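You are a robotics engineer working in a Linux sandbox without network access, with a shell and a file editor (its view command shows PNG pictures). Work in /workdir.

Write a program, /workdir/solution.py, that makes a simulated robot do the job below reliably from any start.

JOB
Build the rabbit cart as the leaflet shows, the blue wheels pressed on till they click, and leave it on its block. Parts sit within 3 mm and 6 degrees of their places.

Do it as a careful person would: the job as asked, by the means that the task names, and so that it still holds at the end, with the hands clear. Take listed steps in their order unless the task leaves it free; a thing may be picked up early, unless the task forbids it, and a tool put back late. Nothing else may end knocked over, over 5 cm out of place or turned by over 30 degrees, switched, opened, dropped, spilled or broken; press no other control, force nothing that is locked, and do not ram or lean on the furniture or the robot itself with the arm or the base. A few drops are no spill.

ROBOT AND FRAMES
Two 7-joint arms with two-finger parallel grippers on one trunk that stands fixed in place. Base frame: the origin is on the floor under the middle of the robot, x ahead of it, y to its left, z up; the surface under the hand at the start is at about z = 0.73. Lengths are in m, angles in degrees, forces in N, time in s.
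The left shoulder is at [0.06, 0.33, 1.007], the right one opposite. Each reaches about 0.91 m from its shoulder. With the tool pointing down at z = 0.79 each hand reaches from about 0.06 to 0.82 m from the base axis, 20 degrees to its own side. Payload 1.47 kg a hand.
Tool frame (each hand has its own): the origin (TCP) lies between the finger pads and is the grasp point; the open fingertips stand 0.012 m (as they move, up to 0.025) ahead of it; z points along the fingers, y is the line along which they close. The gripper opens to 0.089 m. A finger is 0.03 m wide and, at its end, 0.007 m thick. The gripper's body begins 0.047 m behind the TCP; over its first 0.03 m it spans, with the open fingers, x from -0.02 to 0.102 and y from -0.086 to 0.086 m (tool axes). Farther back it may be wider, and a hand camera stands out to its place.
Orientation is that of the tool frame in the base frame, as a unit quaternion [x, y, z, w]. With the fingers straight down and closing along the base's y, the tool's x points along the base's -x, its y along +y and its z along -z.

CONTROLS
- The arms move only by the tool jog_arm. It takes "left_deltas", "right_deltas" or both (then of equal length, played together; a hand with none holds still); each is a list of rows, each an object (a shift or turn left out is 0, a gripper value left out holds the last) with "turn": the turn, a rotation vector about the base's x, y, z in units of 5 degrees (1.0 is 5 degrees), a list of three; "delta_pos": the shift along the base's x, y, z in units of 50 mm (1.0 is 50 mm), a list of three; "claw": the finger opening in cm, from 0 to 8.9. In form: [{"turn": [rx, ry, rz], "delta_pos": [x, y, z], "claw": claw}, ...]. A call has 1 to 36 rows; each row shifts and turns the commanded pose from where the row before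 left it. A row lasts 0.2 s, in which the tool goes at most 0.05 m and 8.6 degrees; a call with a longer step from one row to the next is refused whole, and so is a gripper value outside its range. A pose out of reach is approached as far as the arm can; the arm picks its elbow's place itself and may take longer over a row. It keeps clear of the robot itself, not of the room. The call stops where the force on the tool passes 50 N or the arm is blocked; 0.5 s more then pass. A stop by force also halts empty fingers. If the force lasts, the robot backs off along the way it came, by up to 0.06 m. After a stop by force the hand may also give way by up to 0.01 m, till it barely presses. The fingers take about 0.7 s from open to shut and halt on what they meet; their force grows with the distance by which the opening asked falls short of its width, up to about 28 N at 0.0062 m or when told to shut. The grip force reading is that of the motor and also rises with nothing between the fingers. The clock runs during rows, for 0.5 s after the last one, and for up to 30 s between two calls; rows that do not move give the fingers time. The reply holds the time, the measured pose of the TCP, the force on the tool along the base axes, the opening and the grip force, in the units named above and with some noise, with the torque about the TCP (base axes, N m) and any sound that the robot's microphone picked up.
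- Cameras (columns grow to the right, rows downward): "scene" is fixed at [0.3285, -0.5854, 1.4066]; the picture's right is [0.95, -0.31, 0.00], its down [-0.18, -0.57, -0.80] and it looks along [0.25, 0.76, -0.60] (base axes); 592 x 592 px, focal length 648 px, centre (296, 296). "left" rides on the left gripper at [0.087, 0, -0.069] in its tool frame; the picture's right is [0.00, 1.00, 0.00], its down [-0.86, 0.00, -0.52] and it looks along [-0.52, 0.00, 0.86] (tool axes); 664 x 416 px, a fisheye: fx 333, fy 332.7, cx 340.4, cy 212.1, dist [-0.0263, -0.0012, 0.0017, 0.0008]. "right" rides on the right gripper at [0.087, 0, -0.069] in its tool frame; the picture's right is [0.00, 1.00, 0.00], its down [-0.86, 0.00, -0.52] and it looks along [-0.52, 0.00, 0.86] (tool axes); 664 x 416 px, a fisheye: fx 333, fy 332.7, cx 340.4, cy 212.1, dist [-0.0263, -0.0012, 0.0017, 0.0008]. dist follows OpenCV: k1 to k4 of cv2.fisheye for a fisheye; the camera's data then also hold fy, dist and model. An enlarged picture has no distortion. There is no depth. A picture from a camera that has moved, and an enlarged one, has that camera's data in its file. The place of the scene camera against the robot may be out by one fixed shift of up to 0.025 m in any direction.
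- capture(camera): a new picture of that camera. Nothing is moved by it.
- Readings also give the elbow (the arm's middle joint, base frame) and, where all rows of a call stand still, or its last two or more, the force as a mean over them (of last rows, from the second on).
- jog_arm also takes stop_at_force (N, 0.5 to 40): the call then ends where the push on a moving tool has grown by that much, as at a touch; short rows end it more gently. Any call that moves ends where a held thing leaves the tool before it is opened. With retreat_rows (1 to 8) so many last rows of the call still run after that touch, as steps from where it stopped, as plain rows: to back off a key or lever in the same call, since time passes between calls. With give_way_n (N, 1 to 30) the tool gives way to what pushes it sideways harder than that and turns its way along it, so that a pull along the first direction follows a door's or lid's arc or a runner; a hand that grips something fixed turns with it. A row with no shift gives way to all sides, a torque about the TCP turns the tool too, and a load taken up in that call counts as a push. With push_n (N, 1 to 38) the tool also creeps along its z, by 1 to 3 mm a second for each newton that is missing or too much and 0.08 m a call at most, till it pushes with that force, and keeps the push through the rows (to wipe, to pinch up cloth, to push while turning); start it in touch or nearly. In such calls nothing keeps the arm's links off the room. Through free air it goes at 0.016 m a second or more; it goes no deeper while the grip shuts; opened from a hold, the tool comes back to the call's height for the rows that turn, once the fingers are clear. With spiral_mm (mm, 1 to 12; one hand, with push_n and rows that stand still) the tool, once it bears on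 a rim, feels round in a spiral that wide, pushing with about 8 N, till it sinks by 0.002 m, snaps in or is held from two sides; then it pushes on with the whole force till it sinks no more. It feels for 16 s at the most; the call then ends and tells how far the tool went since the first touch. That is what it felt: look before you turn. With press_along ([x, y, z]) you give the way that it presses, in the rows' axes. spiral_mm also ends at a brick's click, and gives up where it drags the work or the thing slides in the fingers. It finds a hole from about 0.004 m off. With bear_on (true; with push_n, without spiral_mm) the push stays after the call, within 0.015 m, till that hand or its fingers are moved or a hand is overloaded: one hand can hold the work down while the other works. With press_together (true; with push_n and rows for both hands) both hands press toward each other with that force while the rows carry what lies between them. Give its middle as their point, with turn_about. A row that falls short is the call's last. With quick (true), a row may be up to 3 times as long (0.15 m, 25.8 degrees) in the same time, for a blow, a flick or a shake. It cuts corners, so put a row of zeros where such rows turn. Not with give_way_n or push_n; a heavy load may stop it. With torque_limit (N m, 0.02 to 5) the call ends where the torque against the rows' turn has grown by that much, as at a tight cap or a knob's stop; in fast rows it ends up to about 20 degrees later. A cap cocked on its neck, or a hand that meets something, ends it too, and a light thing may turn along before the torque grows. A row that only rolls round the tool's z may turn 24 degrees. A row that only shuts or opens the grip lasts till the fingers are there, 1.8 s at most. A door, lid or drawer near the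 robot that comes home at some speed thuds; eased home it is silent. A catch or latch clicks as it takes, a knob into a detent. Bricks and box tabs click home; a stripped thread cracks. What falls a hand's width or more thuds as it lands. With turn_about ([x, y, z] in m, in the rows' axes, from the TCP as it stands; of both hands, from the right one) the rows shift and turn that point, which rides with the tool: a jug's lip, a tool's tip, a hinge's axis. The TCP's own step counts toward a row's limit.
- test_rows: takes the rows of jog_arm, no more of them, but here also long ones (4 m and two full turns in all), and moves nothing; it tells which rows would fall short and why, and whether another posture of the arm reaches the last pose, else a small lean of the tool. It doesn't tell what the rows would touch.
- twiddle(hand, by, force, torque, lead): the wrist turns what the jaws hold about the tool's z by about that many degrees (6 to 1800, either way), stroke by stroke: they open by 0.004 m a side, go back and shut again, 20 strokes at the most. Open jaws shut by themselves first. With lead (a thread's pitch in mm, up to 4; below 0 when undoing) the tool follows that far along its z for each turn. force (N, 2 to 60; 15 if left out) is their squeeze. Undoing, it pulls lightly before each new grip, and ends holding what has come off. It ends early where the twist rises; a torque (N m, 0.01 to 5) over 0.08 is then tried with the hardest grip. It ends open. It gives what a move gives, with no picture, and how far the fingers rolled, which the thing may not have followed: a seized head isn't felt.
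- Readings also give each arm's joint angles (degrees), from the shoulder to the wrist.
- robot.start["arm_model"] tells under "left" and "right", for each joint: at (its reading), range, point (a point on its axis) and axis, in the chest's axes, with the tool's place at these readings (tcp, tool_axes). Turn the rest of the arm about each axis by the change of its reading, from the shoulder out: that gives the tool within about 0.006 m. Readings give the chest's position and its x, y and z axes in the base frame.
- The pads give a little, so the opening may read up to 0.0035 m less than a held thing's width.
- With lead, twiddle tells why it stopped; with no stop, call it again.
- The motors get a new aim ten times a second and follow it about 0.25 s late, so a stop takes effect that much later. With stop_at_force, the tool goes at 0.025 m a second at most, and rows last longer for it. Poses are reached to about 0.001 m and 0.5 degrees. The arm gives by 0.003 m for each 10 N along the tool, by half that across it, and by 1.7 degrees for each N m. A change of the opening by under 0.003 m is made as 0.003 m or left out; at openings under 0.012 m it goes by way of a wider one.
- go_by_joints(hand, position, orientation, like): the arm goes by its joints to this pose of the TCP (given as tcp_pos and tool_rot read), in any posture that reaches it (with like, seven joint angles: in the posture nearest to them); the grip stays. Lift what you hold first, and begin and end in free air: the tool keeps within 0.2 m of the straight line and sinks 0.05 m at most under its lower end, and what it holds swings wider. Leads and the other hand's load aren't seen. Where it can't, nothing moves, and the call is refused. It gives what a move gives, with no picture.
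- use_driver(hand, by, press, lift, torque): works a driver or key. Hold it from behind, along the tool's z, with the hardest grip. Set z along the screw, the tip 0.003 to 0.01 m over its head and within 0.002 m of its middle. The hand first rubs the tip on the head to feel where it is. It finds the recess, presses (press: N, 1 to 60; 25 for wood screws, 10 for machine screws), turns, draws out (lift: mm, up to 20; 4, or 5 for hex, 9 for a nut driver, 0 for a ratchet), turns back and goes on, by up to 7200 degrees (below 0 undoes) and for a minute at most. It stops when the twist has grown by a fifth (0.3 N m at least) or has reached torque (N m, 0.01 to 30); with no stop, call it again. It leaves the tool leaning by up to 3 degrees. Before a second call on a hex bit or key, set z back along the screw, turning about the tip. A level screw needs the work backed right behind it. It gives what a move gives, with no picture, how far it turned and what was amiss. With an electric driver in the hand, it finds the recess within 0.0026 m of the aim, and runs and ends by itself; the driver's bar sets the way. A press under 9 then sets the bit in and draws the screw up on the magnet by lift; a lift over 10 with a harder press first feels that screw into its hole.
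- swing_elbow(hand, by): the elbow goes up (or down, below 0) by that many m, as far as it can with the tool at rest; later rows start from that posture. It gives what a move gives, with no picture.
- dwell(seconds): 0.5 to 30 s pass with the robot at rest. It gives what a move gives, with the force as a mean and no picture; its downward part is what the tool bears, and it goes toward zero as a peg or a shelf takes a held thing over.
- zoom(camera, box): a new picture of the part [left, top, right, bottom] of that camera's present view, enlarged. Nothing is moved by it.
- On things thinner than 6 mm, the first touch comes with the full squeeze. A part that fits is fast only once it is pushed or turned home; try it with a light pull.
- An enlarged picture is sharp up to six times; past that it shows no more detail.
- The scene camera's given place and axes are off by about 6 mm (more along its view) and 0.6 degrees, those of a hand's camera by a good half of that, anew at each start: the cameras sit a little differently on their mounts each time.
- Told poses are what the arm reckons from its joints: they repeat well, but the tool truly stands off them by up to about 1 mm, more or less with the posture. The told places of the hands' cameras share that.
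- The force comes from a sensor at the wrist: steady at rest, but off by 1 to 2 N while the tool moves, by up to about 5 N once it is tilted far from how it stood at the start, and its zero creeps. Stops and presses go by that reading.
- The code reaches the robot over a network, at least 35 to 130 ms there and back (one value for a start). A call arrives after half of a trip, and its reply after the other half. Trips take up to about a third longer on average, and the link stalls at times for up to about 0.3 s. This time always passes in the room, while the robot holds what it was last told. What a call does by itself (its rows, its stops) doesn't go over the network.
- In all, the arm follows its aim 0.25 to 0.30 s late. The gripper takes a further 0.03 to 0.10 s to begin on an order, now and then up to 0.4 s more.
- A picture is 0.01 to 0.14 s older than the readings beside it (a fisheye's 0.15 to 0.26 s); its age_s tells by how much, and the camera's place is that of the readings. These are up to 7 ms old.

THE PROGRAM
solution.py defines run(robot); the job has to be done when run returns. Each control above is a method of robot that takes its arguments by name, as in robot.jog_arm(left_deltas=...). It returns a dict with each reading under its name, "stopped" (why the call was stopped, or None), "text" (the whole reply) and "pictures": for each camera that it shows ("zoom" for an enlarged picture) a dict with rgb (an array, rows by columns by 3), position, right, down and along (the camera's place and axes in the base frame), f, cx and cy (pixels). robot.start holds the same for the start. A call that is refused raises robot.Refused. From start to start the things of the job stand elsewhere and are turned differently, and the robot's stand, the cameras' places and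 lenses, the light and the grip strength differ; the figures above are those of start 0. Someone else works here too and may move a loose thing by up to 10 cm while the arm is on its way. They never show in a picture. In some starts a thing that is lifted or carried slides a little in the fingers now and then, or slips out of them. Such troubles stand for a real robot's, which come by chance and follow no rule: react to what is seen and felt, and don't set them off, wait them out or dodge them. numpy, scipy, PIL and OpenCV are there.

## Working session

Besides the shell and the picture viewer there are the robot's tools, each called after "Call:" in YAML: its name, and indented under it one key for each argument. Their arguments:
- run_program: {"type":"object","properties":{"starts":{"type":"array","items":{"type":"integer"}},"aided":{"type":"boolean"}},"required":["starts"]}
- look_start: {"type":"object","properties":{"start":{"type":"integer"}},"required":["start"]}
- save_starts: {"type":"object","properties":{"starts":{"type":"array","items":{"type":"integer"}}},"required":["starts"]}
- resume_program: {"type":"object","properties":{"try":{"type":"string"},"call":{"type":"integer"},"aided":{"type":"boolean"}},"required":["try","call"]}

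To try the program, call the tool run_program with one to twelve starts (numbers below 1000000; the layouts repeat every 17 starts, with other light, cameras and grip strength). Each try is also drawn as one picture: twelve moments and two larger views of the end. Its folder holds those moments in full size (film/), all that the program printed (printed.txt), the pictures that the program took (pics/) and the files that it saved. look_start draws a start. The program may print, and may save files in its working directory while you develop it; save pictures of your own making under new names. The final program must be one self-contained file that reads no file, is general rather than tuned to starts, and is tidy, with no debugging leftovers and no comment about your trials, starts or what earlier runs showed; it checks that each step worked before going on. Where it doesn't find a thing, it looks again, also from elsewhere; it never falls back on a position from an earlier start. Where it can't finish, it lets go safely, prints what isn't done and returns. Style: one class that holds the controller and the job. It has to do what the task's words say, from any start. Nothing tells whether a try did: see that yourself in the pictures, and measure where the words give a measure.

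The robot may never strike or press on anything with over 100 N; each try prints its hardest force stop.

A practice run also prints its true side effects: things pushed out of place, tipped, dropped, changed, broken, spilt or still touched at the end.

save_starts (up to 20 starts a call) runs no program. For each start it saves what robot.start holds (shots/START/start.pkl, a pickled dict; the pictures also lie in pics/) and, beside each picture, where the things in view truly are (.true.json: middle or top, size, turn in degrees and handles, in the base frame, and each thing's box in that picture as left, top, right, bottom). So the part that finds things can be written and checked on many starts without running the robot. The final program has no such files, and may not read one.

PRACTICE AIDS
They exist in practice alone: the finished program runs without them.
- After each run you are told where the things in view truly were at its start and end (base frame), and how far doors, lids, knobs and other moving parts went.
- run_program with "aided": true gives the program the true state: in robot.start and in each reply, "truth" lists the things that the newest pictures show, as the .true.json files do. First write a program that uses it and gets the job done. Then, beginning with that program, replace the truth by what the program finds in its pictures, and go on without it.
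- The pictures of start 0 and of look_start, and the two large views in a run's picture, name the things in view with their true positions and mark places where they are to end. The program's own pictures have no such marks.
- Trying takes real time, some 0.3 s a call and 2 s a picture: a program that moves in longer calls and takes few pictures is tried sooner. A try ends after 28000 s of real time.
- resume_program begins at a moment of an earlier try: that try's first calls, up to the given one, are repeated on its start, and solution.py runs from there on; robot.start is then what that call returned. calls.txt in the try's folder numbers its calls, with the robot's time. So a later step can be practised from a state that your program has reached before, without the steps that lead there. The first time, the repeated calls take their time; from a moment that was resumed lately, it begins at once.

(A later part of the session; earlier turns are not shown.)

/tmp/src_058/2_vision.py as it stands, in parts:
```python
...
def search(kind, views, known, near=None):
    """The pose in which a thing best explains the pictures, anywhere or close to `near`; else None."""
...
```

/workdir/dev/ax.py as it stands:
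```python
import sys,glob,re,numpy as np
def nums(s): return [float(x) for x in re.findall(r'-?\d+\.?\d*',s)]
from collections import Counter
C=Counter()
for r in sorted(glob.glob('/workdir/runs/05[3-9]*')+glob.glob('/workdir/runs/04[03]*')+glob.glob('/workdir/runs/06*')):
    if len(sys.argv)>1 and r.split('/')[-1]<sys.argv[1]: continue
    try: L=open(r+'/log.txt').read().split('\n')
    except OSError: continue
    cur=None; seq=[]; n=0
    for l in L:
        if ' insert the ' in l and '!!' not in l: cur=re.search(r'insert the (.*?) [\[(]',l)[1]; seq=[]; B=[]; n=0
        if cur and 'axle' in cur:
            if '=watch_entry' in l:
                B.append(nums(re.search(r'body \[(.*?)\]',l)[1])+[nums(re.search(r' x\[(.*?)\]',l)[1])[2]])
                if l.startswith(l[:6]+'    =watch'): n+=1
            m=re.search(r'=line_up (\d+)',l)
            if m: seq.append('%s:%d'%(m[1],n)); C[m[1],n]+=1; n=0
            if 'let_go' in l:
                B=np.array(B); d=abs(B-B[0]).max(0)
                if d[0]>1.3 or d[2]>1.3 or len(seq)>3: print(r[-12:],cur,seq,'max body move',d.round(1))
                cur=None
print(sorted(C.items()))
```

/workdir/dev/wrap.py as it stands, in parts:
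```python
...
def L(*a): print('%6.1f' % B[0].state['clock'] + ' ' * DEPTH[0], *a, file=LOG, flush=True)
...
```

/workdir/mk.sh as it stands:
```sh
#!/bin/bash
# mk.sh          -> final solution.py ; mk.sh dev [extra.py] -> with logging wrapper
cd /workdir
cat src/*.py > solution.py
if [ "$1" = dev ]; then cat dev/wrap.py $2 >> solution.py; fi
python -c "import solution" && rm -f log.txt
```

Call:
run_program:
  starts: [126,129,138,179,189,111,145,176]

```text
start 126: the program ran to its end; ended at 167 s after 99 calls; force stops 0; side effects: none; picture: runs/059_start126/film.png
truly, at the start (base frame, m): red wheel axle middle [0.51, 0.155, 0.775], turned 90.0 degrees; wooden carrot middle [0.6, -0.29, 0.787], turned -90.0 degrees; red wheel axle middle [0.51, 0.01, 0.775], turned 90.0 degrees; wooden carrot middle [0.675, -0.29, 0.787], turned -90.0 degrees; rabbit driver middle [0.511, -0.245, 0.796], turned -90.0 degrees; blue wheel middle [0.51, -0.111, 0.775], turned -64.0 degrees; blue wheel middle [0.51, -0.176, 0.775], turned -64.0 degrees; cart body middle [0.66, -0.05, 0.798], turned -90.0 degrees; cart board middle [0.615, -0.05, 0.757], turned -90.0 degrees
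truly, at the end (base frame, m): red wheel axle middle [0.615, -0.046, 0.781], turned -90.0 degrees; wooden carrot middle [0.6, -0.29, 0.787], turned -90.0 degrees; red wheel axle middle [0.705, -0.045, 0.781], turned -90.0 degrees; wooden carrot middle [0.675, -0.29, 0.787], turned -90.0 degrees; rabbit driver middle [0.511, -0.245, 0.796], turned -90.0 degrees; blue wheel middle [0.51, -0.111, 0.775], turned -64.0 degrees; blue wheel middle [0.51, -0.176, 0.775], turned -64.0 degrees; cart body middle [0.66, -0.05, 0.798], turned -90.0 degrees; cart board middle [0.615, -0.05, 0.757], turned -90.0 degrees; cart leaflet middle [0.943, -0.089, 0.863], turned -84.0 degrees
Traceback (most recent call last):
  File "solution.py", line 1787, in run
    try: _run(robot)
         ~~~~^^^^^^^
  File "solution.py", line 1673, in run
    builder.build()
    ~~~~~~~~~~~~~^^
  File "solution.py", line 1657, in build
    self.mount_wheel(place if place.kind == "wheel" else FRONT_WHEEL)
    ~~~~~~~~~~~~~~~~^^^^^^^^^^^^^^^^^^^^^^^^^^^^^^^^^^^^^^^^^^^^^^^^^
  File "solution.py", line 1790, in _stop
    def _stop(self, place): raise TimeoutError('axles done')
                            ^^^^^^^^^^^^^^^^^^^^^^^^^^^^^^^^
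TimeoutError: axles done

clock 167.3 cpu 51 wall 377 looks 26 MB 306

start 129: the program ran to its end; ended at 183 s after 105 calls; force stops 0; side effects: none; picture: runs/059_start129/film.png
truly, at the start (base frame, m): red wheel axle middle [0.41, 0.105, 0.775], turned 90.0 degrees; wooden carrot middle [0.5, -0.34, 0.787], turned -90.0 degrees; red wheel axle middle [0.41, -0.04, 0.775], turned 90.0 degrees; wooden carrot middle [0.575, -0.34, 0.787], turned -90.0 degrees; rabbit driver middle [0.411, -0.295, 0.796], turned -90.0 degrees; blue wheel middle [0.41, -0.161, 0.775], turned -64.0 degrees; blue wheel middle [0.41, -0.226, 0.775], turned -64.0 degrees; cart body middle [0.56, -0.1, 0.798], turned -90.0 degrees; cart board middle [0.515, -0.1, 0.757], turned -90.0 degrees
truly, at the end (base frame, m): red wheel axle middle [0.515, -0.096, 0.781], turned -90.0 degrees; wooden carrot middle [0.5, -0.34, 0.787], turned -90.0 degrees; red wheel axle middle [0.606, -0.095, 0.781], turned -90.0 degrees; wooden carrot middle [0.575, -0.34, 0.787], turned -90.0 degrees; rabbit driver middle [0.411, -0.295, 0.796], turned -90.0 degrees; blue wheel middle [0.41, -0.161, 0.775], turned -64.0 degrees; blue wheel middle [0.41, -0.226, 0.775], turned -64.0 degrees; cart body middle [0.561, -0.1, 0.798], turned -90.0 degrees; cart board middle [0.515, -0.1, 0.757], turned -90.0 degrees; cart leaflet middle [0.839, 0.002, 0.863], turned -80.0 degrees
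Traceback (most recent call last):
  File "solution.py", line 1787, in run
    try: _run(robot)
         ~~~~^^^^^^^
  File "solution.py", line 1673, in run
    builder.build()
    ~~~~~~~~~~~~~^^
  File "solution.py", line 1657, in build
    self.mount_wheel(place if place.kind == "wheel" else FRONT_WHEEL)
    ~~~~~~~~~~~~~~~~^^^^^^^^^^^^^^^^^^^^^^^^^^^^^^^^^^^^^^^^^^^^^^^^^
  File "solution.py", line 1790, in _stop
    def _stop(self, place): raise TimeoutError('axles done')
                            ^^^^^^^^^^^^^^^^^^^^^^^^^^^^^^^^
TimeoutError: axles done

clock 182.9 cpu 52 wall 391 looks 26 MB 305

start 138: the program ran to its end; ended at 181 s after 107 calls; force stops 0; side effects: none; picture: runs/059_start138/film.png
truly, at the start (base frame, m): red wheel axle middle [0.61, 0.205, 0.775], turned 90.0 degrees; wooden carrot middle [0.7, -0.24, 0.787], turned -90.0 degrees; red wheel axle middle [0.61, 0.06, 0.775], turned 90.0 degrees; wooden carrot middle [0.775, -0.24, 0.787], turned -90.0 degrees; rabbit driver middle [0.611, -0.195, 0.796], turned -90.0 degrees; blue wheel middle [0.61, -0.061, 0.775], turned -64.0 degrees; blue wheel middle [0.61, -0.126, 0.775], turned -64.0 degrees; cart body middle [0.76, 0.0, 0.798], turned -90.0 degrees
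truly, at the end (base frame, m): red wheel axle middle [0.715, 0.004, 0.781], turned -90.0 degrees; wooden carrot middle [0.7, -0.24, 0.787], turned -90.0 degrees; red wheel axle middle [0.804, 0.004, 0.781], turned -1.0 degrees; wooden carrot middle [0.775, -0.24, 0.787], turned -90.0 degrees; rabbit driver middle [0.611, -0.195, 0.796], turned -90.0 degrees; blue wheel middle [0.61, -0.061, 0.775], turned -64.0 degrees; blue wheel middle [0.61, -0.126, 0.775], turned -64.0 degrees; cart body middle [0.76, 0.0, 0.798], turned -90.0 degrees; cart board middle [0.715, 0.0, 0.757], turned -90.0 degrees; cart leaflet middle [1.04, -0.072, 0.863], turned -87.0 degrees
Traceback (most recent call last):
  File "solution.py", line 1787, in run
    try: _run(robot)
         ~~~~^^^^^^^
  File "solution.py", line 1673, in run
    builder.build()
    ~~~~~~~~~~~~~^^
  File "solution.py", line 1657, in build
    self.mount_wheel(place if place.kind == "wheel" else FRONT_WHEEL)
    ~~~~~~~~~~~~~~~~^^^^^^^^^^^^^^^^^^^^^^^^^^^^^^^^^^^^^^^^^^^^^^^^^
  File "solution.py", line 1790, in _stop
    def _stop(self, place): raise TimeoutError('axles done')
                            ^^^^^^^^^^^^^^^^^^^^^^^^^^^^^^^^
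TimeoutError: axles done

clock 180.6 cpu 52 wall 388 looks 26 MB 305

start 179: the program ran to its end; ended at 172 s after 115 calls; force stops 0; side effects: none; picture: runs/059_start179/film.png
truly, at the start (base frame, m): red wheel axle middle [0.41, 0.205, 0.775], turned 90.0 degrees; wooden carrot middle [0.5, -0.24, 0.787], turned -90.0 degrees; red wheel axle middle [0.41, 0.06, 0.775], turned 90.0 degrees; wooden carrot middle [0.575, -0.24, 0.787], turned -90.0 degrees; rabbit driver middle [0.411, -0.195, 0.796], turned -90.0 degrees; blue wheel middle [0.41, -0.061, 0.775], turned -64.0 degrees; blue wheel middle [0.41, -0.126, 0.775], turned -64.0 degrees; cart body middle [0.56, 0.0, 0.798], turned -90.0 degrees; cart board middle [0.515, 0.0, 0.757], turned -90.0 degrees
truly, at the end (base frame, m): red wheel axle middle [0.513, 0.004, 0.781], turned -89.0 degrees; wooden carrot middle [0.5, -0.24, 0.787], turned -90.0 degrees; red wheel axle middle [0.604, 0.005, 0.781], turned -90.0 degrees; wooden carrot middle [0.575, -0.24, 0.787], turned -90.0 degrees; rabbit driver middle [0.411, -0.195, 0.796], turned -90.0 degrees; blue wheel middle [0.41, -0.061, 0.775], turned -64.0 degrees; blue wheel middle [0.41, -0.126, 0.775], turned -64.0 degrees; cart body middle [0.558, 0.0, 0.798], turned -90.0 degrees; cart board middle [0.515, 0.0, 0.757], turned -90.0 degrees; cart leaflet middle [0.845, -0.081, 0.863], turned -102.0 degrees
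Traceback (most recent call last):
  File "solution.py", line 1787, in run
    try: _run(robot)
         ~~~~^^^^^^^
  File "solution.py", line 1673, in run
    builder.build()
    ~~~~~~~~~~~~~^^
  File "solution.py", line 1657, in build
    self.mount_wheel(place if place.kind == "wheel" else FRONT_WHEEL)
    ~~~~~~~~~~~~~~~~^^^^^^^^^^^^^^^^^^^^^^^^^^^^^^^^^^^^^^^^^^^^^^^^^
  File "solution.py", line 1790, in _stop
    def _stop(self, place): raise TimeoutError('axles done')
                            ^^^^^^^^^^^^^^^^^^^^^^^^^^^^^^^^
TimeoutError: axles done

clock 171.8 cpu 55 wall 399 looks 34 MB 304

start 189: the program ran to its end; ended at 168 s after 101 calls; force stops 0; side effects: none; picture: runs/059_start189/film.png
truly, at the start (base frame, m): red wheel axle middle [0.61, 0.205, 0.775], turned 90.0 degrees; wooden carrot middle [0.7, -0.24, 0.787], turned -90.0 degrees; red wheel axle middle [0.61, 0.06, 0.775], turned 90.0 degrees; wooden carrot middle [0.775, -0.24, 0.787], turned -90.0 degrees; rabbit driver middle [0.611, -0.195, 0.796], turned -90.0 degrees; blue wheel middle [0.61, -0.061, 0.775], turned -64.0 degrees; blue wheel middle [0.61, -0.126, 0.775], turned -64.0 degrees
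truly, at the end (base frame, m): red wheel axle middle [0.714, 0.004, 0.781], turned -90.0 degrees; wooden carrot middle [0.7, -0.24, 0.787], turned -90.0 degrees; red wheel axle middle [0.804, 0.004, 0.781], turned -2.0 degrees; wooden carrot middle [0.775, -0.24, 0.787], turned -90.0 degrees; rabbit driver middle [0.611, -0.195, 0.796], turned -90.0 degrees; blue wheel middle [0.61, -0.061, 0.775], turned -64.0 degrees; blue wheel middle [0.61, -0.126, 0.775], turned -64.0 degrees; cart body middle [0.759, 0.0, 0.798], turned -90.0 degrees; cart board middle [0.715, 0.0, 0.757], turned -90.0 degrees; cart leaflet middle [1.039, -0.072, 0.863], turned -87.0 degrees
Traceback (most recent call last):
  File "solution.py", line 1787, in run
    try: _run(robot)
         ~~~~^^^^^^^
  File "solution.py", line 1673, in run
    builder.build()
    ~~~~~~~~~~~~~^^
  File "solution.py", line 1657, in build
    self.mount_wheel(place if place.kind == "wheel" else FRONT_WHEEL)
    ~~~~~~~~~~~~~~~~^^^^^^^^^^^^^^^^^^^^^^^^^^^^^^^^^^^^^^^^^^^^^^^^^
  File "solution.py", line 1790, in _stop
    def _stop(self, place): raise TimeoutError('axles done')
                            ^^^^^^^^^^^^^^^^^^^^^^^^^^^^^^^^
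TimeoutError: axles done

clock 167.7 cpu 53 wall 356 looks 24 MB 306

start 111: the program ran to its end; ended at 155 s after 92 calls; force stops 0; side effects: none; picture: runs/059_start111/film.png
truly, at the start (base frame, m): red wheel axle middle [0.41, 0.205, 0.775], turned 90.0 degrees; wooden carrot middle [0.5, -0.24, 0.787], turned -90.0 degrees; red wheel axle middle [0.41, 0.06, 0.775], turned 90.0 degrees; wooden carrot middle [0.575, -0.24, 0.787], turned -90.0 degrees; rabbit driver middle [0.411, -0.195, 0.796], turned -90.0 degrees; blue wheel middle [0.41, -0.061, 0.775], turned -64.0 degrees; blue wheel middle [0.41, -0.126, 0.775], turned -64.0 degrees; cart body middle [0.56, 0.0, 0.798], turned -90.0 degrees; cart board middle [0.515, 0.0, 0.757], turned -90.0 degrees
truly, at the end (base frame, m): red wheel axle middle [0.514, 0.003, 0.781], turned -90.0 degrees; wooden carrot middle [0.5, -0.24, 0.787], turned -90.0 degrees; red wheel axle middle [0.604, 0.005, 0.781], turned -90.0 degrees; wooden carrot middle [0.575, -0.24, 0.787], turned -90.0 degrees; rabbit driver middle [0.411, -0.195, 0.796], turned -90.0 degrees; blue wheel middle [0.41, -0.061, 0.775], turned -64.0 degrees; blue wheel middle [0.41, -0.126, 0.775], turned -64.0 degrees; cart body middle [0.559, 0.0, 0.798], turned -90.0 degrees; cart board middle [0.515, 0.0, 0.757], turned -90.0 degrees; cart leaflet middle [0.845, -0.081, 0.863], turned -102.0 degrees
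Traceback (most recent call last):
  File "solution.py", line 1787, in run
    try: _run(robot)
         ~~~~^^^^^^^
  File "solution.py", line 1673, in run
    builder.build()
    ~~~~~~~~~~~~~^^
  File "solution.py", line 1657, in build
    self.mount_wheel(place if place.kind == "wheel" else FRONT_WHEEL)
    ~~~~~~~~~~~~~~~~^^^^^^^^^^^^^^^^^^^^^^^^^^^^^^^^^^^^^^^^^^^^^^^^^
  File "solution.py", line 1790, in _stop
    def _stop(self, place): raise TimeoutError('axles done')
                            ^^^^^^^^^^^^^^^^^^^^^^^^^^^^^^^^
TimeoutError: axles done

clock 154.8 cpu 50 wall 339 looks 23 MB 307

start 145: the program ran to its end; ended at 155 s after 91 calls; force stops 0; side effects: none; picture: runs/059_start145/film.png
truly, at the start (base frame, m): red wheel axle middle [0.41, 0.205, 0.775], turned 90.0 degrees; wooden carrot middle [0.5, -0.24, 0.787], turned -90.0 degrees; red wheel axle middle [0.41, 0.06, 0.775], turned 90.0 degrees; wooden carrot middle [0.575, -0.24, 0.787], turned -90.0 degrees; rabbit driver middle [0.411, -0.195, 0.796], turned -90.0 degrees; blue wheel middle [0.41, -0.061, 0.775], turned -64.0 degrees; blue wheel middle [0.41, -0.126, 0.775], turned -64.0 degrees; cart body middle [0.56, 0.0, 0.798], turned -90.0 degrees; cart board middle [0.515, 0.0, 0.757], turned -90.0 degrees
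truly, at the end (base frame, m): red wheel axle middle [0.515, 0.004, 0.781], turned -90.0 degrees; wooden carrot middle [0.5, -0.24, 0.787], turned -90.0 degrees; red wheel axle middle [0.605, 0.004, 0.781], turned -90.0 degrees; wooden carrot middle [0.575, -0.24, 0.787], turned -90.0 degrees; rabbit driver middle [0.411, -0.195, 0.796], turned -90.0 degrees; blue wheel middle [0.41, -0.061, 0.775], turned -64.0 degrees; blue wheel middle [0.41, -0.126, 0.775], turned -64.0 degrees; cart body middle [0.56, 0.0, 0.798], turned -90.0 degrees; cart board middle [0.515, 0.0, 0.757], turned -90.0 degrees; cart leaflet middle [0.845, -0.081, 0.863], turned -102.0 degrees
Traceback (most recent call last):
  File "solution.py", line 1787, in run
    try: _run(robot)
         ~~~~^^^^^^^
  File "solution.py", line 1673, in run
    builder.build()
    ~~~~~~~~~~~~~^^
  File "solution.py", line 1657, in build
    self.mount_wheel(place if place.kind == "wheel" else FRONT_WHEEL)
    ~~~~~~~~~~~~~~~~^^^^^^^^^^^^^^^^^^^^^^^^^^^^^^^^^^^^^^^^^^^^^^^^^
  File "solution.py", line 1790, in _stop
    def _stop(self, place): raise TimeoutError('axles done')
                            ^^^^^^^^^^^^^^^^^^^^^^^^^^^^^^^^
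TimeoutError: axles done

clock 154.6 cpu 51 wall 350 looks 24 MB 304

start 176: the program ran to its end; ended at 171 s after 99 calls; force stops 0; side effects: none; picture: runs/059_start176/film.png
truly, at the start (base frame, m): red wheel axle middle [0.61, 0.205, 0.775], turned 90.0 degrees; wooden carrot middle [0.7, -0.24, 0.787], turned -90.0 degrees; red wheel axle middle [0.61, 0.06, 0.775], turned 90.0 degrees; wooden carrot middle [0.775, -0.24, 0.787], turned -90.0 degrees; rabbit driver middle [0.611, -0.195, 0.796], turned -90.0 degrees; blue wheel middle [0.61, -0.061, 0.775], turned -64.0 degrees; blue wheel middle [0.61, -0.126, 0.775], turned -64.0 degrees
truly, at the end (base frame, m): red wheel axle middle [0.715, 0.004, 0.781], turned -90.0 degrees; wooden carrot middle [0.7, -0.24, 0.787], turned -90.0 degrees; red wheel axle middle [0.805, 0.004, 0.781], turned -5.0 degrees; wooden carrot middle [0.775, -0.24, 0.787], turned -90.0 degrees; rabbit driver middle [0.611, -0.195, 0.796], turned -90.0 degrees; blue wheel middle [0.61, -0.061, 0.775], turned -64.0 degrees; blue wheel middle [0.61, -0.126, 0.775], turned -64.0 degrees; cart body middle [0.76, 0.0, 0.798], turned -90.0 degrees; cart board middle [0.715, 0.0, 0.757], turned -90.0 degrees; cart leaflet middle [1.042, -0.027, 0.863], turned -96.0 degrees
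Traceback (most recent call last):
  File "solution.py", line 1787, in run
    try: _run(robot)
         ~~~~^^^^^^^
  File "solution.py", line 1673, in run
    builder.build()
    ~~~~~~~~~~~~~^^
  File "solution.py", line 1657, in build
    self.mount_wheel(place if place.kind == "wheel" else FRONT_WHEEL)
    ~~~~~~~~~~~~~~~~^^^^^^^^^^^^^^^^^^^^^^^^^^^^^^^^^^^^^^^^^^^^^^^^^
  File "solution.py", line 1790, in _stop
    def _stop(self, place): raise TimeoutError('axles done')
                            ^^^^^^^^^^^^^^^^^^^^^^^^^^^^^^^^
TimeoutError: axles done

clock 170.6 cpu 50 wall 350 looks 23 MB 305
```

```bash
cd /workdir && python dev/ax.py 059;  grep -E "=watch_entry|=feel|insert|line_up" runs/059_start179/log.txt | sed -E "s/grip \[(.*)\] \[.* body/\1 body/; s/z\[.*x\[/x[/; s/'//g" | cut -c1-135 | awk '/insert the front axle/{f=1} /blue wheel/{f=0} f' | grep -v "feel True" | head -50
```

```text
059_start129 rear axle ['92:1', '80:1', '80:1', '22:0'] max body move [1.8 0.3 1.1 2.1]
059_start179 front axle ['92:2', '80:1', '22:5', '22:1'] max body move [1.6 0.6 1.2 2.3]
059_start189 rear axle ['92:1', '80:0', '22:0'] max body move [1.3 0.2 0.5 0.3]
[(('22', 0), 10), (('22', 1), 5), (('22', 2), 1), (('22', 5), 1), (('80', 0), 7), (('80', 1), 8), (('80', 2), 2), (('92', 1), 14), (('92', 2), 2)]
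 130.6  insert the front axle [left]
 136.5   =watch_entry {gap: 104.12, miss: 13.27, angle: 0.8}  9.5  0.4 17.4 body [44.   0.2  0.2] x[57.3 -1.1 -0.2] 0.5s
 139.0    =watch_entry {gap: 92.5, miss: 1.77, angle: 1.11}  9.8  0.6 17.3 body [44.1  0.3  0.2] x[57.3 -1.1 -0.1] 0.6s
 143.2    =watch_entry {gap: 92.18, miss: 0.49, angle: 0.96}  9.9  0.3 17.5 body [44.2  0.5  0.2] x[57.3 -1.  -0.1] 0.5s
 143.2   =line_up 92 {gap: 92.18, miss: 0.49, angle: 0.96} 1.1s
 145.5   =watch_entry {gap: 82.07, miss: 1.2, angle: 1.05}  9.6  0.4 17.3 body [44.5 -0.1  0.4] x[57.3  0.1 -0.3] 0.5s
 147.3    =watch_entry {gap: 81.22, miss: 0.88, angle: 1.15}  9.7  0.4 17.6 body [44.2 -0.1  0.6] x[57.3  0.1 -1.1] 0.5s
 147.3   =line_up 80 {gap: 81.22, miss: 0.88, angle: 1.15} 0.5s
 151.8   =watch_entry {gap: 22.85, miss: 1.02, angle: 0.84}  9.2  0.5 18.  body [44.8 -0.3  0.4] x[57.3 -0.1 -0.9] 0.5s
 153.6    =watch_entry {gap: 22.97, miss: 1.81, angle: 0.46}  9.2  0.5 17.8 body [44.5 -0.1  0.4] x[57.3 -0.6 -0.9] 0.4s
 155.2    =watch_entry {gap: 22.37, miss: 0.95, angle: 0.39}  9.   0.6 18.  body [43.7 -0.1  0.9] x[57.3 -0.8 -1.7] 0.4s
 156.8    =watch_entry {gap: 21.98, miss: 1.09, angle: 0.34}  9.3  0.5 18.  body [43.   0.1  0.5] x[57.3 -1.  -1.1] 0.5s
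 158.5    =watch_entry {gap: 23.08, miss: 1.61, angle: 0.69}  9.4  0.4 17.8 body [44.5  0.3  0.3] x[57.3 -0.9 -0.5] 0.5s
 160.3    =watch_entry {gap: 22.71, miss: 1.81, angle: 0.42}  9.2  0.5 17.8 body [43.6 -0.   0.8] x[57.3 -0.9 -1.2] 0.5s
 160.3   =line_up 22 {gap: 22.71, miss: 1.81, angle: 0.42} 2.4s
 161.9   =feel False e [-0.4 15.8 -0.3] [ 0.   0.1 -0.2] F [ 0.5 -1.2  0.1] STOP 0.0s
 161.9   =watch_entry {gap: 19.27, miss: 1.12, angle: 0.42}  9.2  0.4 17.6 body [42.4 -0.   0.6] x[57.3 -0.9 -0.8] 0.6s
 163.7   =watch_entry {gap: 21.91, miss: 1.42, angle: 0.29}  9.2  0.6 17.8 body [42.8  0.1  0.6] x[57.3 -0.9 -0.9] 0.4s
 165.3    =watch_entry {gap: 22.86, miss: 1.54, angle: 0.35}  9.3  0.5 17.9 body [42.4  0.1  1.4] x[57.2 -1.  -2.5] 0.5s
 165.3   =line_up 22 {gap: 22.86, miss: 1.54, angle: 0.35} 0.5s
 167.9   =watch_entry {gap: 3.97, miss: 1.43, angle: 0.81}  8.8  0.5 17.7 body [42.9 -0.4  1.2] x[57.3  0.  -1.9] 0.6s
```

```bash
cd /workdir && cat > dev/near.py <<'E'
import sys,glob,re,numpy as np
def nums(s): return [float(x) for x in re.findall(r'-?\d+\.?\d*',s)]
from collections import defaultdict
AG=defaultdict(list); PK=[]
for r in sorted(glob.glob('/workdir/runs/0[56]*')):
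    n=r.split('/')[-1]
    if n<sys.argv[1] or n[:3]=='059': continue
    try: L=open(r+'/log.txt').read().split('\n')
    except OSError: continue
    cur=None; pk=0
    for i,l in enumerate(L):
        m=re.match(r' *[\d.]+ (fit_part|mount_wheel|make_safe) ?(.*)',l)
        if m: cur=m[2] or 'survey'
        m=re.search(r'fit (\w+) agree ([\d.]+)/(\d+) d \[(.*?)\] \[(.*?)\]',l)
        if m:
            final=not (i+1<len(L) and 'fit '+m[1] in L[i+1])
            if final: AG[m[1],(cur or 'setup').split()[-1]].append((float(m[2]),int(m[3]),n[-3:],i))
            if m[1]=='body' and final and 'axle' not in cur and (max(map(abs,nums(m[4])))>2.2 or max(map(abs,nums(m[5])))>2.5): print(n,cur,l.strip())
        if ' both ' in l:
            v=nums(l.split('both')[1]); pk=max(pk,abs(v[4]),abs(v[10]))
        if '=press' in l: PK.append((pk,'True' in l)); pk=0
        if 'stopped:' in l and 'as much as was asked' not in l and 'left the tool' not in l: print(n,cur,l.strip()[:130])
for k,v in sorted(AG.items()):
    v.sort(); print(k,len(v),'median %.2f'%v[len(v)//2][0],'lowest',[(a,b,c) for a,b,c,_ in v[:4]])
P=np.array([p for p,ok in PK if ok]); print('press peak',np.percentile(P,[0,10,50,90,100]))
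E
python dev/near.py 053
```

```text
053_start132 the rabbit 366.8    stopped: stopped in row 2 (right hand): it sank and bears again, or is held from two sides; the com
053_start132 the rabbit 398.2    fit body agree 0.80/1092 d [-4.1  0.1  0.1] [ 0.  -0.8 -0.3]
053_start133 the rabbit 382.0    stopped: stopped in row 2 (right hand): it sank and bears again, or is held from two sides; the com
053_start134 the rabbit 376.2    stopped: stopped in row 2 (right hand): it sank and bears again, or is held from two sides; the com
053_start134 the rabbit 392.6    stopped: stopped in row 2 (right hand): it sank and bears again, or is held from two sides; the com
053_start135 the rabbit 410.6    fit body agree 0.82/1088 d [-2.7  0.  -0.5] [-0.1  0.   0.8]
053_start136 the rabbit 385.6    stopped: stopped in row 2 (right hand): it sank and bears again, or is held from two sides; the com
053_start137 the rabbit 549.1    stopped: stopped in row 2 (right hand): it sank and bears again, or is held from two sides; the com
053_start138 the rabbit 420.3    stopped: stopped in row 2 (right hand): it sank and bears again, or is held from two sides; the com
053_start139 the rabbit 408.6    stopped: stopped in row 2 (right hand): it sank and bears again, or is held from two sides; the com
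053_start141 the rabbit 393.4    stopped: stopped in row 2 (right hand): it sank and bears again, or is held from two sides; the com
054_start142 the rabbit 398.5    stopped: stopped in row 2 (right hand): it sank and bears again, or is held from two sides; the com
054_start143 the rabbit 369.0    stopped: stopped in row 2 (right hand): it sank and bears again, or is held from two sides; the com
054_start147 the rabbit 395.4    stopped: stopped in row 2 (right hand): it sank and bears again, or is held from two sides; the com
054_start150 the rabbit 365.6    stopped: stopped in row 2 (right hand): it sank and bears again, or is held from two sides; the com
054_start151 the rabbit 366.1    stopped: stopped in row 2 (right hand): it sank and bears again, or is held from two sides; the com
055_start152 the rabbit 393.8    fit body agree 0.84/1150 d [-2.8 -0.1 -0.3] [-0.1 -0.5 -0.2]
055_start157 the rabbit 390.2    stopped: stopped in row 2 (right hand): it sank and bears again, or is held from two sides; the com
055_start158 the rabbit 365.9    stopped: stopped in row 2 (right hand): it sank and bears again, or is held from two sides; the com
056_start163 the rabbit 379.5    fit body agree 0.82/1174 d [-2.8 -0.8 -0.2] [ 0.  -0.5 -0.2]
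056_start165 the rabbit 437.5    stopped: stopped in row 2 (right hand): it sank and bears again, or is held from two sides; the com
056_start165 the rabbit 451.7    stopped: stopped in row 2 (right hand): it sank and bears again, or is held from two sides; the com
056_start165 the rabbit 475.6    stopped: stopped in row 2 (right hand): it sank and bears again, or is held from two sides; the com
056_start167 the rabbit 367.8    stopped: stopped in row 2 (right hand): it sank and bears again, or is held from two sides; the com
056_start168 the rabbit 373.4    stopped: stopped in row 2 (right hand): it sank and bears again, or is held from two sides; the com
056_start169 the rabbit 378.6    stopped: stopped in row 2 (right hand): it sank and bears again, or is held from two sides; the com
056_start170 the rabbit 372.1    stopped: stopped in row 2 (right hand): it sank and bears again, or is held from two sides; the com
057_start174 the rabbit 375.9    stopped: stopped in row 2 (right hand): it sank and bears again, or is held from two sides; the com
057_start175 the rabbit 394.7    stopped: stopped in row 2 (right hand): it sank and bears again, or is held from two sides; the com
057_start177 the rabbit 364.2    stopped: stopped in row 2 (right hand): it sank and bears again, or is held from two sides; the com
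057_start178 the rabbit 409.8    stopped: stopped in row 2 (right hand): it sank and bears again, or is held from two sides; the com
057_start179 the rabbit 369.0    stopped: stopped in row 2 (right hand): it sank and bears again, or is held from two sides; the com
057_start181 the front blue wheel 309.8   fit body agree 0.93/513 d [3.7 0.  0. ] [ 0.1 -0.2  0.8]
057_start181 the rabbit 398.7    stopped: stopped in row 2 (right hand): it sank and bears again, or is held from two sides; the com
058_start183 the rabbit 359.7    stopped: stopped in row 2 (right hand): it sank and bears again, or is held from two sides; the com
058_start185 the rabbit 358.8    stopped: stopped in row 2 (right hand): it sank and bears again, or is held from two sides; the com
058_start187 the rabbit 360.8    stopped: stopped in row 2 (right hand): it sank and bears again, or is held from two sides; the com
058_start188 the rabbit 350.1    stopped: stopped in row 2 (right hand): it sank and bears again, or is held from two sides; the com
058_start189 the rabbit 413.6    stopped: stopped in row 2 (right hand): it sank and bears again, or is held from two sides; the com
('axle', 'axle') 976 median 0.95 lowest [(0.69, 107, '132'), (0.7, 109, '190'), (0.7, 110, '142'), (0.71, 120, '164')]
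('axle', 'survey') 74 median 1.00 lowest [(0.98, 122, '144'), (0.98, 122, '165'), (0.98, 124, '137'), (0.98, 124, '137')]
('axle', 'wheel') 867 median 1.00 lowest [(0.67, 151, '180'), (0.68, 139, '152'), (0.77, 111, '146'), (0.78, 96, '146')]
('body', 'axle') 856 median 0.96 lowest [(0.69, 718, '161'), (0.7, 621, '178'), (0.7, 622, '170'), (0.7, 649, '149')]
('body', 'carrot') 479 median 0.80 lowest [(0.69, 718, '180'), (0.7, 733, '184'), (0.71, 713, '146'), (0.71, 719, '160')]
('body', 'rabbit') 258 median 0.81 lowest [(0.77, 1038, '167'), (0.77, 1111, '188'), (0.78, 1015, '190'), (0.78, 1016, '190')]
('body', 'survey') 74 median 0.81 lowest [(0.77, 791, '152'), (0.78, 786, '187'), (0.78, 792, '142'), (0.79, 790, '183')]
('body', 'wheel') 1599 median 0.93 lowest [(0.63, 565, '176'), (0.66, 610, '148'), (0.66, 623, '142'), (0.66, 654, '173')]
('carrot', 'carrot') 607 median 0.91 lowest [(0.75, 235, '145'), (0.75, 243, '182'), (0.76, 109, '157'), (0.76, 123, '166')]
('carrot', 'survey') 87 median 0.94 lowest [(0.0, 26, '145'), (0.04, 131, '182'), (0.05, 130, '183'), (0.06, 126, '163')]
('fingers', 'setup') 120 median 0.71 lowest [(0.69, 262, '165'), (0.69, 263, '148'), (0.69, 263, '171'), (0.69, 265, '154')]
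('rabbit', 'rabbit') 318 median 0.78 lowest [(0.22, 262, '173'), (0.35, 204, '165'), (0.36, 218, '179'), (0.56, 287, '166')]
('rabbit', 'survey') 71 median 0.68 lowest [(0.06, 274, '159'), (0.62, 233, '177'), (0.62, 233, '191'), (0.62, 239, '140')]
('wheel', 'survey') 78 median 1.00 lowest [(0.81, 150, '144'), (0.85, 130, '165'), (0.85, 133, '144'), (0.86, 128, '137')]
('wheel', 'wheel') 856 median 0.95 lowest [(0.0, 0, '133'), (0.0, 0, '141'), (0.0, 0, '142'), (0.0, 0, '151')]
press peak [17.4  19.28 20.9  22.2  24.3 ]
```

```bash
cd /workdir && grep -c "fit wheel agree 0.00/0" runs/05[3-8]*/log.txt | grep -v ":0" | tr '\n' ' '; grep -n -B16 -A8 -m1 "fit wheel agree 0.00/0" runs/053_start141/log.txt | cut -c1-170
```

```text
runs/053_start133/log.txt:2 runs/053_start141/log.txt:2 runs/054_start142/log.txt:2 runs/054_start151/log.txt:2 runs/055_start154/log.txt:2 runs/055_start159/log.txt:2 runs/055_start161/log.txt:2 runs/056_start165/log.txt:2 runs/056_start171/log.txt:2 runs/057_start177/log.txt:2 runs/057_start181/log.txt:2 304- 293.3    =feel True e [ 0.4 -0.  -0. ] [-0.2  0.2 -0. ] F [ 0.1 -0.4 -0.1]  0.0s
305- 293.3    =settle e [ 0.4 -0.  -0. ] [-0.2  0.2 -0. ] F [ 0.1 -0.4 -0.1]  0.0s
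306- 293.3     look#43 left f319 located [-0.1  0.   0. ]
307- 293.3     fit body agree 0.93/659 d [0.2 0.3 0. ] [ 0.3 -0.1 -0.1]
308- 293.3     fit axle agree 1.00/101 d [-0. -0. -0.] [ 0.   0.1 -0. ]
309- 293.3     look#44 right f294 located [-0.  -0.2 -0.1]
310- 293.3     fit body agree 0.98/428 d [-0.2 -0.2 -0.1] [-0.2  0.1  0.1]
311- 293.3     fit wheel agree 1.00/53 d [0.  0.1 0. ] [-0.2  0.  -0. ]
312- 293.3    =watch_entry {'gap': 15.29, 'miss': 0.46, 'angle': 0.54} grip [ 9.4  0.1 17.1] [53.7  0.1 19.9] body [44.5 -0.2 -0. ] z[ 0.2  0.1 57.3] x[57.3 -0.1 -0.2] 1.
313- 293.3   =line_up 15 {'gap': 15.29, 'miss': 0.46, 'angle': 0.54} 2.7s
314- 296.8   =feel True e [-0.6  0.3  0.1] [0. 0. 0.] F [-0.5 -0.1  0.3]  0.0s
315- 296.8    look#45 left f319 located [0.1 0.  0. ]
316- 296.8    fit body agree 0.93/659 d [0.2 0.2 0.1] [ 0.2 -0.1 -0.1]
317- 296.8    fit axle agree 1.00/100 d [-0.   0.7 -0.1] [-0.4  0.   0. ]
318- 296.8    look#46 right f298 located [ 0.   0.2 -0.1]
319- 296.8    fit body agree 0.97/501 d [-0.2 -0.  -0.1] [-0.1  0.1  0. ]
320: 296.8    fit wheel agree 0.00/0 d [0. 0. 0.] [0. 0. 0.]
321- 296.8    fit wheel agree 0.00/0 d [0. 0. 0.] [0. 0. 0.]
322- 296.8   =watch_entry {'gap': 1.23, 'miss': 0.16, 'angle': 0.63} grip [ 9.4  0.1 17.1] [53.7  0.1 19.9] body [44.5 -0.1 -0. ] z[ 0.2  0.  57.3] x[57.3 -0.1 -0.2] 1.4s
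323- 296.8   let_go
324- 299.8    =claw right 59.8 60.5 0.0s
325- 302.1  touch_cap right the front blue wheel wheel
326- 303.5   =claw right 0 0.0 0.0s
327- 311.1    =feel True e [ 0.  -0.2 -0.8] [-0.1  0.   0.1] F [ 0.1 -0.2  0.4]  0.0s
328- 311.1   =travel right [  -0.5 -100.2   36.9](h90 l45,0) e [ 0.  -0.2 -0.8] [-0.1  0.   0.1] F [ 0.1 -0.2  0.4]  0.1s
```

```bash
cd /workdir && cat dev/drop.py dev/x2.py dev/ev.sh
```

```text
# ---- simulated drops
DROPS = {}; ARM = [None]; SEEN = Counter(); KINDS = [('axle', 'wheel', 'rabbit', 'carrot')]
_insert = CartBuilder.insert
def insert(self, place, hands):
    if not DROPS:
        rng = np.random.default_rng(int(self.robot.start.get('pictures', {}).get('left', {'rgb': np.zeros(1)})['rgb'].sum()))
        for k in KINDS[0]: DROPS[k] = (0 if k == 'rabbit' else int(rng.integers(2)), rng.random())
        L('DROPS', DROPS)
    nth, share = DROPS.get(place.kind, (-1, 0))
    ARM[0] = [share, 0] if SEEN[place.kind] == nth else None
    SEEN[place.kind] += 1
    try: return _insert(self, place, hands)
    finally: ARM[0] = None
CartBuilder.insert = insert
_rows = CartBuilder.rows
def rows(self, hand, waypoints, step, degrees):
    r = _rows(self, hand, waypoints, step, degrees)
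    if ARM[0] and self.held and self.held.hand == hand and step < .1:
        share, n = ARM[0]; ARM[0][1] += 1
        if n == (0 if share < .15 else 1):
            k = len(r) - 1 if n == 0 else int((share - .15) / .85 * len(r))
            r += [{}, {}, {}]; r[k] = dict(r[k], claw=(self.held.width + 7) / 10); r[k + 3] = dict(r[k + 3], claw=0)
            L('DROP', self.held.part.kind, k, len(r)); ARM[0] = None
    return r
CartBuilder.rows = rows
FAILS = Counter()
def guard(name):
    f = getattr(CartBuilder, name)
    def g(self, place):
        FAILS[place.name] += 1
        return f(self, place)
    setattr(CartBuilder, name, g)
guard('fit_part'); guard('mount_wheel')
_undone = CartBuilder.undone
def undone(self):
    u = _undone(self); skip = [p for p in u if FAILS[p.name] >= 4 or p.kind not in KINDS[0] + ('body',)]
    return [p for p in u if not any(p is q for q in skip) and not (p.kind in ('wheel', 'body') and any(q.kind in ('axle', 'wheel') for q in skip))]
CartBuilder.undone = undone
ATTEMPTS = 14; LIMIT[0] = 4500
restore('050_start131', 890.5)
_lift = CartBuilder.lift; ONCE = [1]
def lift(self):
    if self.held.part.kind == 'carrot' and ONCE[0]:
        ONCE[0] = 0
        self.robot.jog_arm(**{self.held.hand + '_deltas': [{'claw': 3.0}, {}, {'delta_pos': [0, 0, 0.47]}, {}, {}, {'claw': 1.6}, {'claw': 0}, {}]})
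    return _lift(self)
CartBuilder.lift = lift
#!/bin/bash
# events of a run
grep -E "search|^ *[0-9.]+ {1,2}!!|HEARD|[0-9] fit_part|[0-9] mount_wheel|WAYOUT|detour_plan|direct_plan|DROP |feel_for_slot|set_down" /workdir/runs/$1/log.txt | tail -n +${2:-9} | sed -E 's/ +/ /g; s/\[ /[/g; s/plan (axle|wheel|rabbit|carrot) plan/plan/; s/ [0-9.]+s$//' | cut -c1-210 | awk '{k=$0; sub(/^ *[0-9.]+ /,"",k)} k!=p{print} {p=k}'
```

```bash
cd /workdir && sed -e "s/KINDS = \[('axle', 'wheel', 'rabbit', 'carrot')\]/KINDS = [('axle', 'wheel', 'rabbit')]/" -e "s/for k in KINDS\[0\]: DROPS/for k in ('rabbit',): DROPS/" -e "s/LIMIT\[0\] = 4500/LIMIT[0] = 2600/" dev/drop.py > dev/drop2.py && rm -rf /tmp/src_060 && cp -r src /tmp/src_060 && ./mk.sh dev dev/drop2.py
```

```text
(no output)
```

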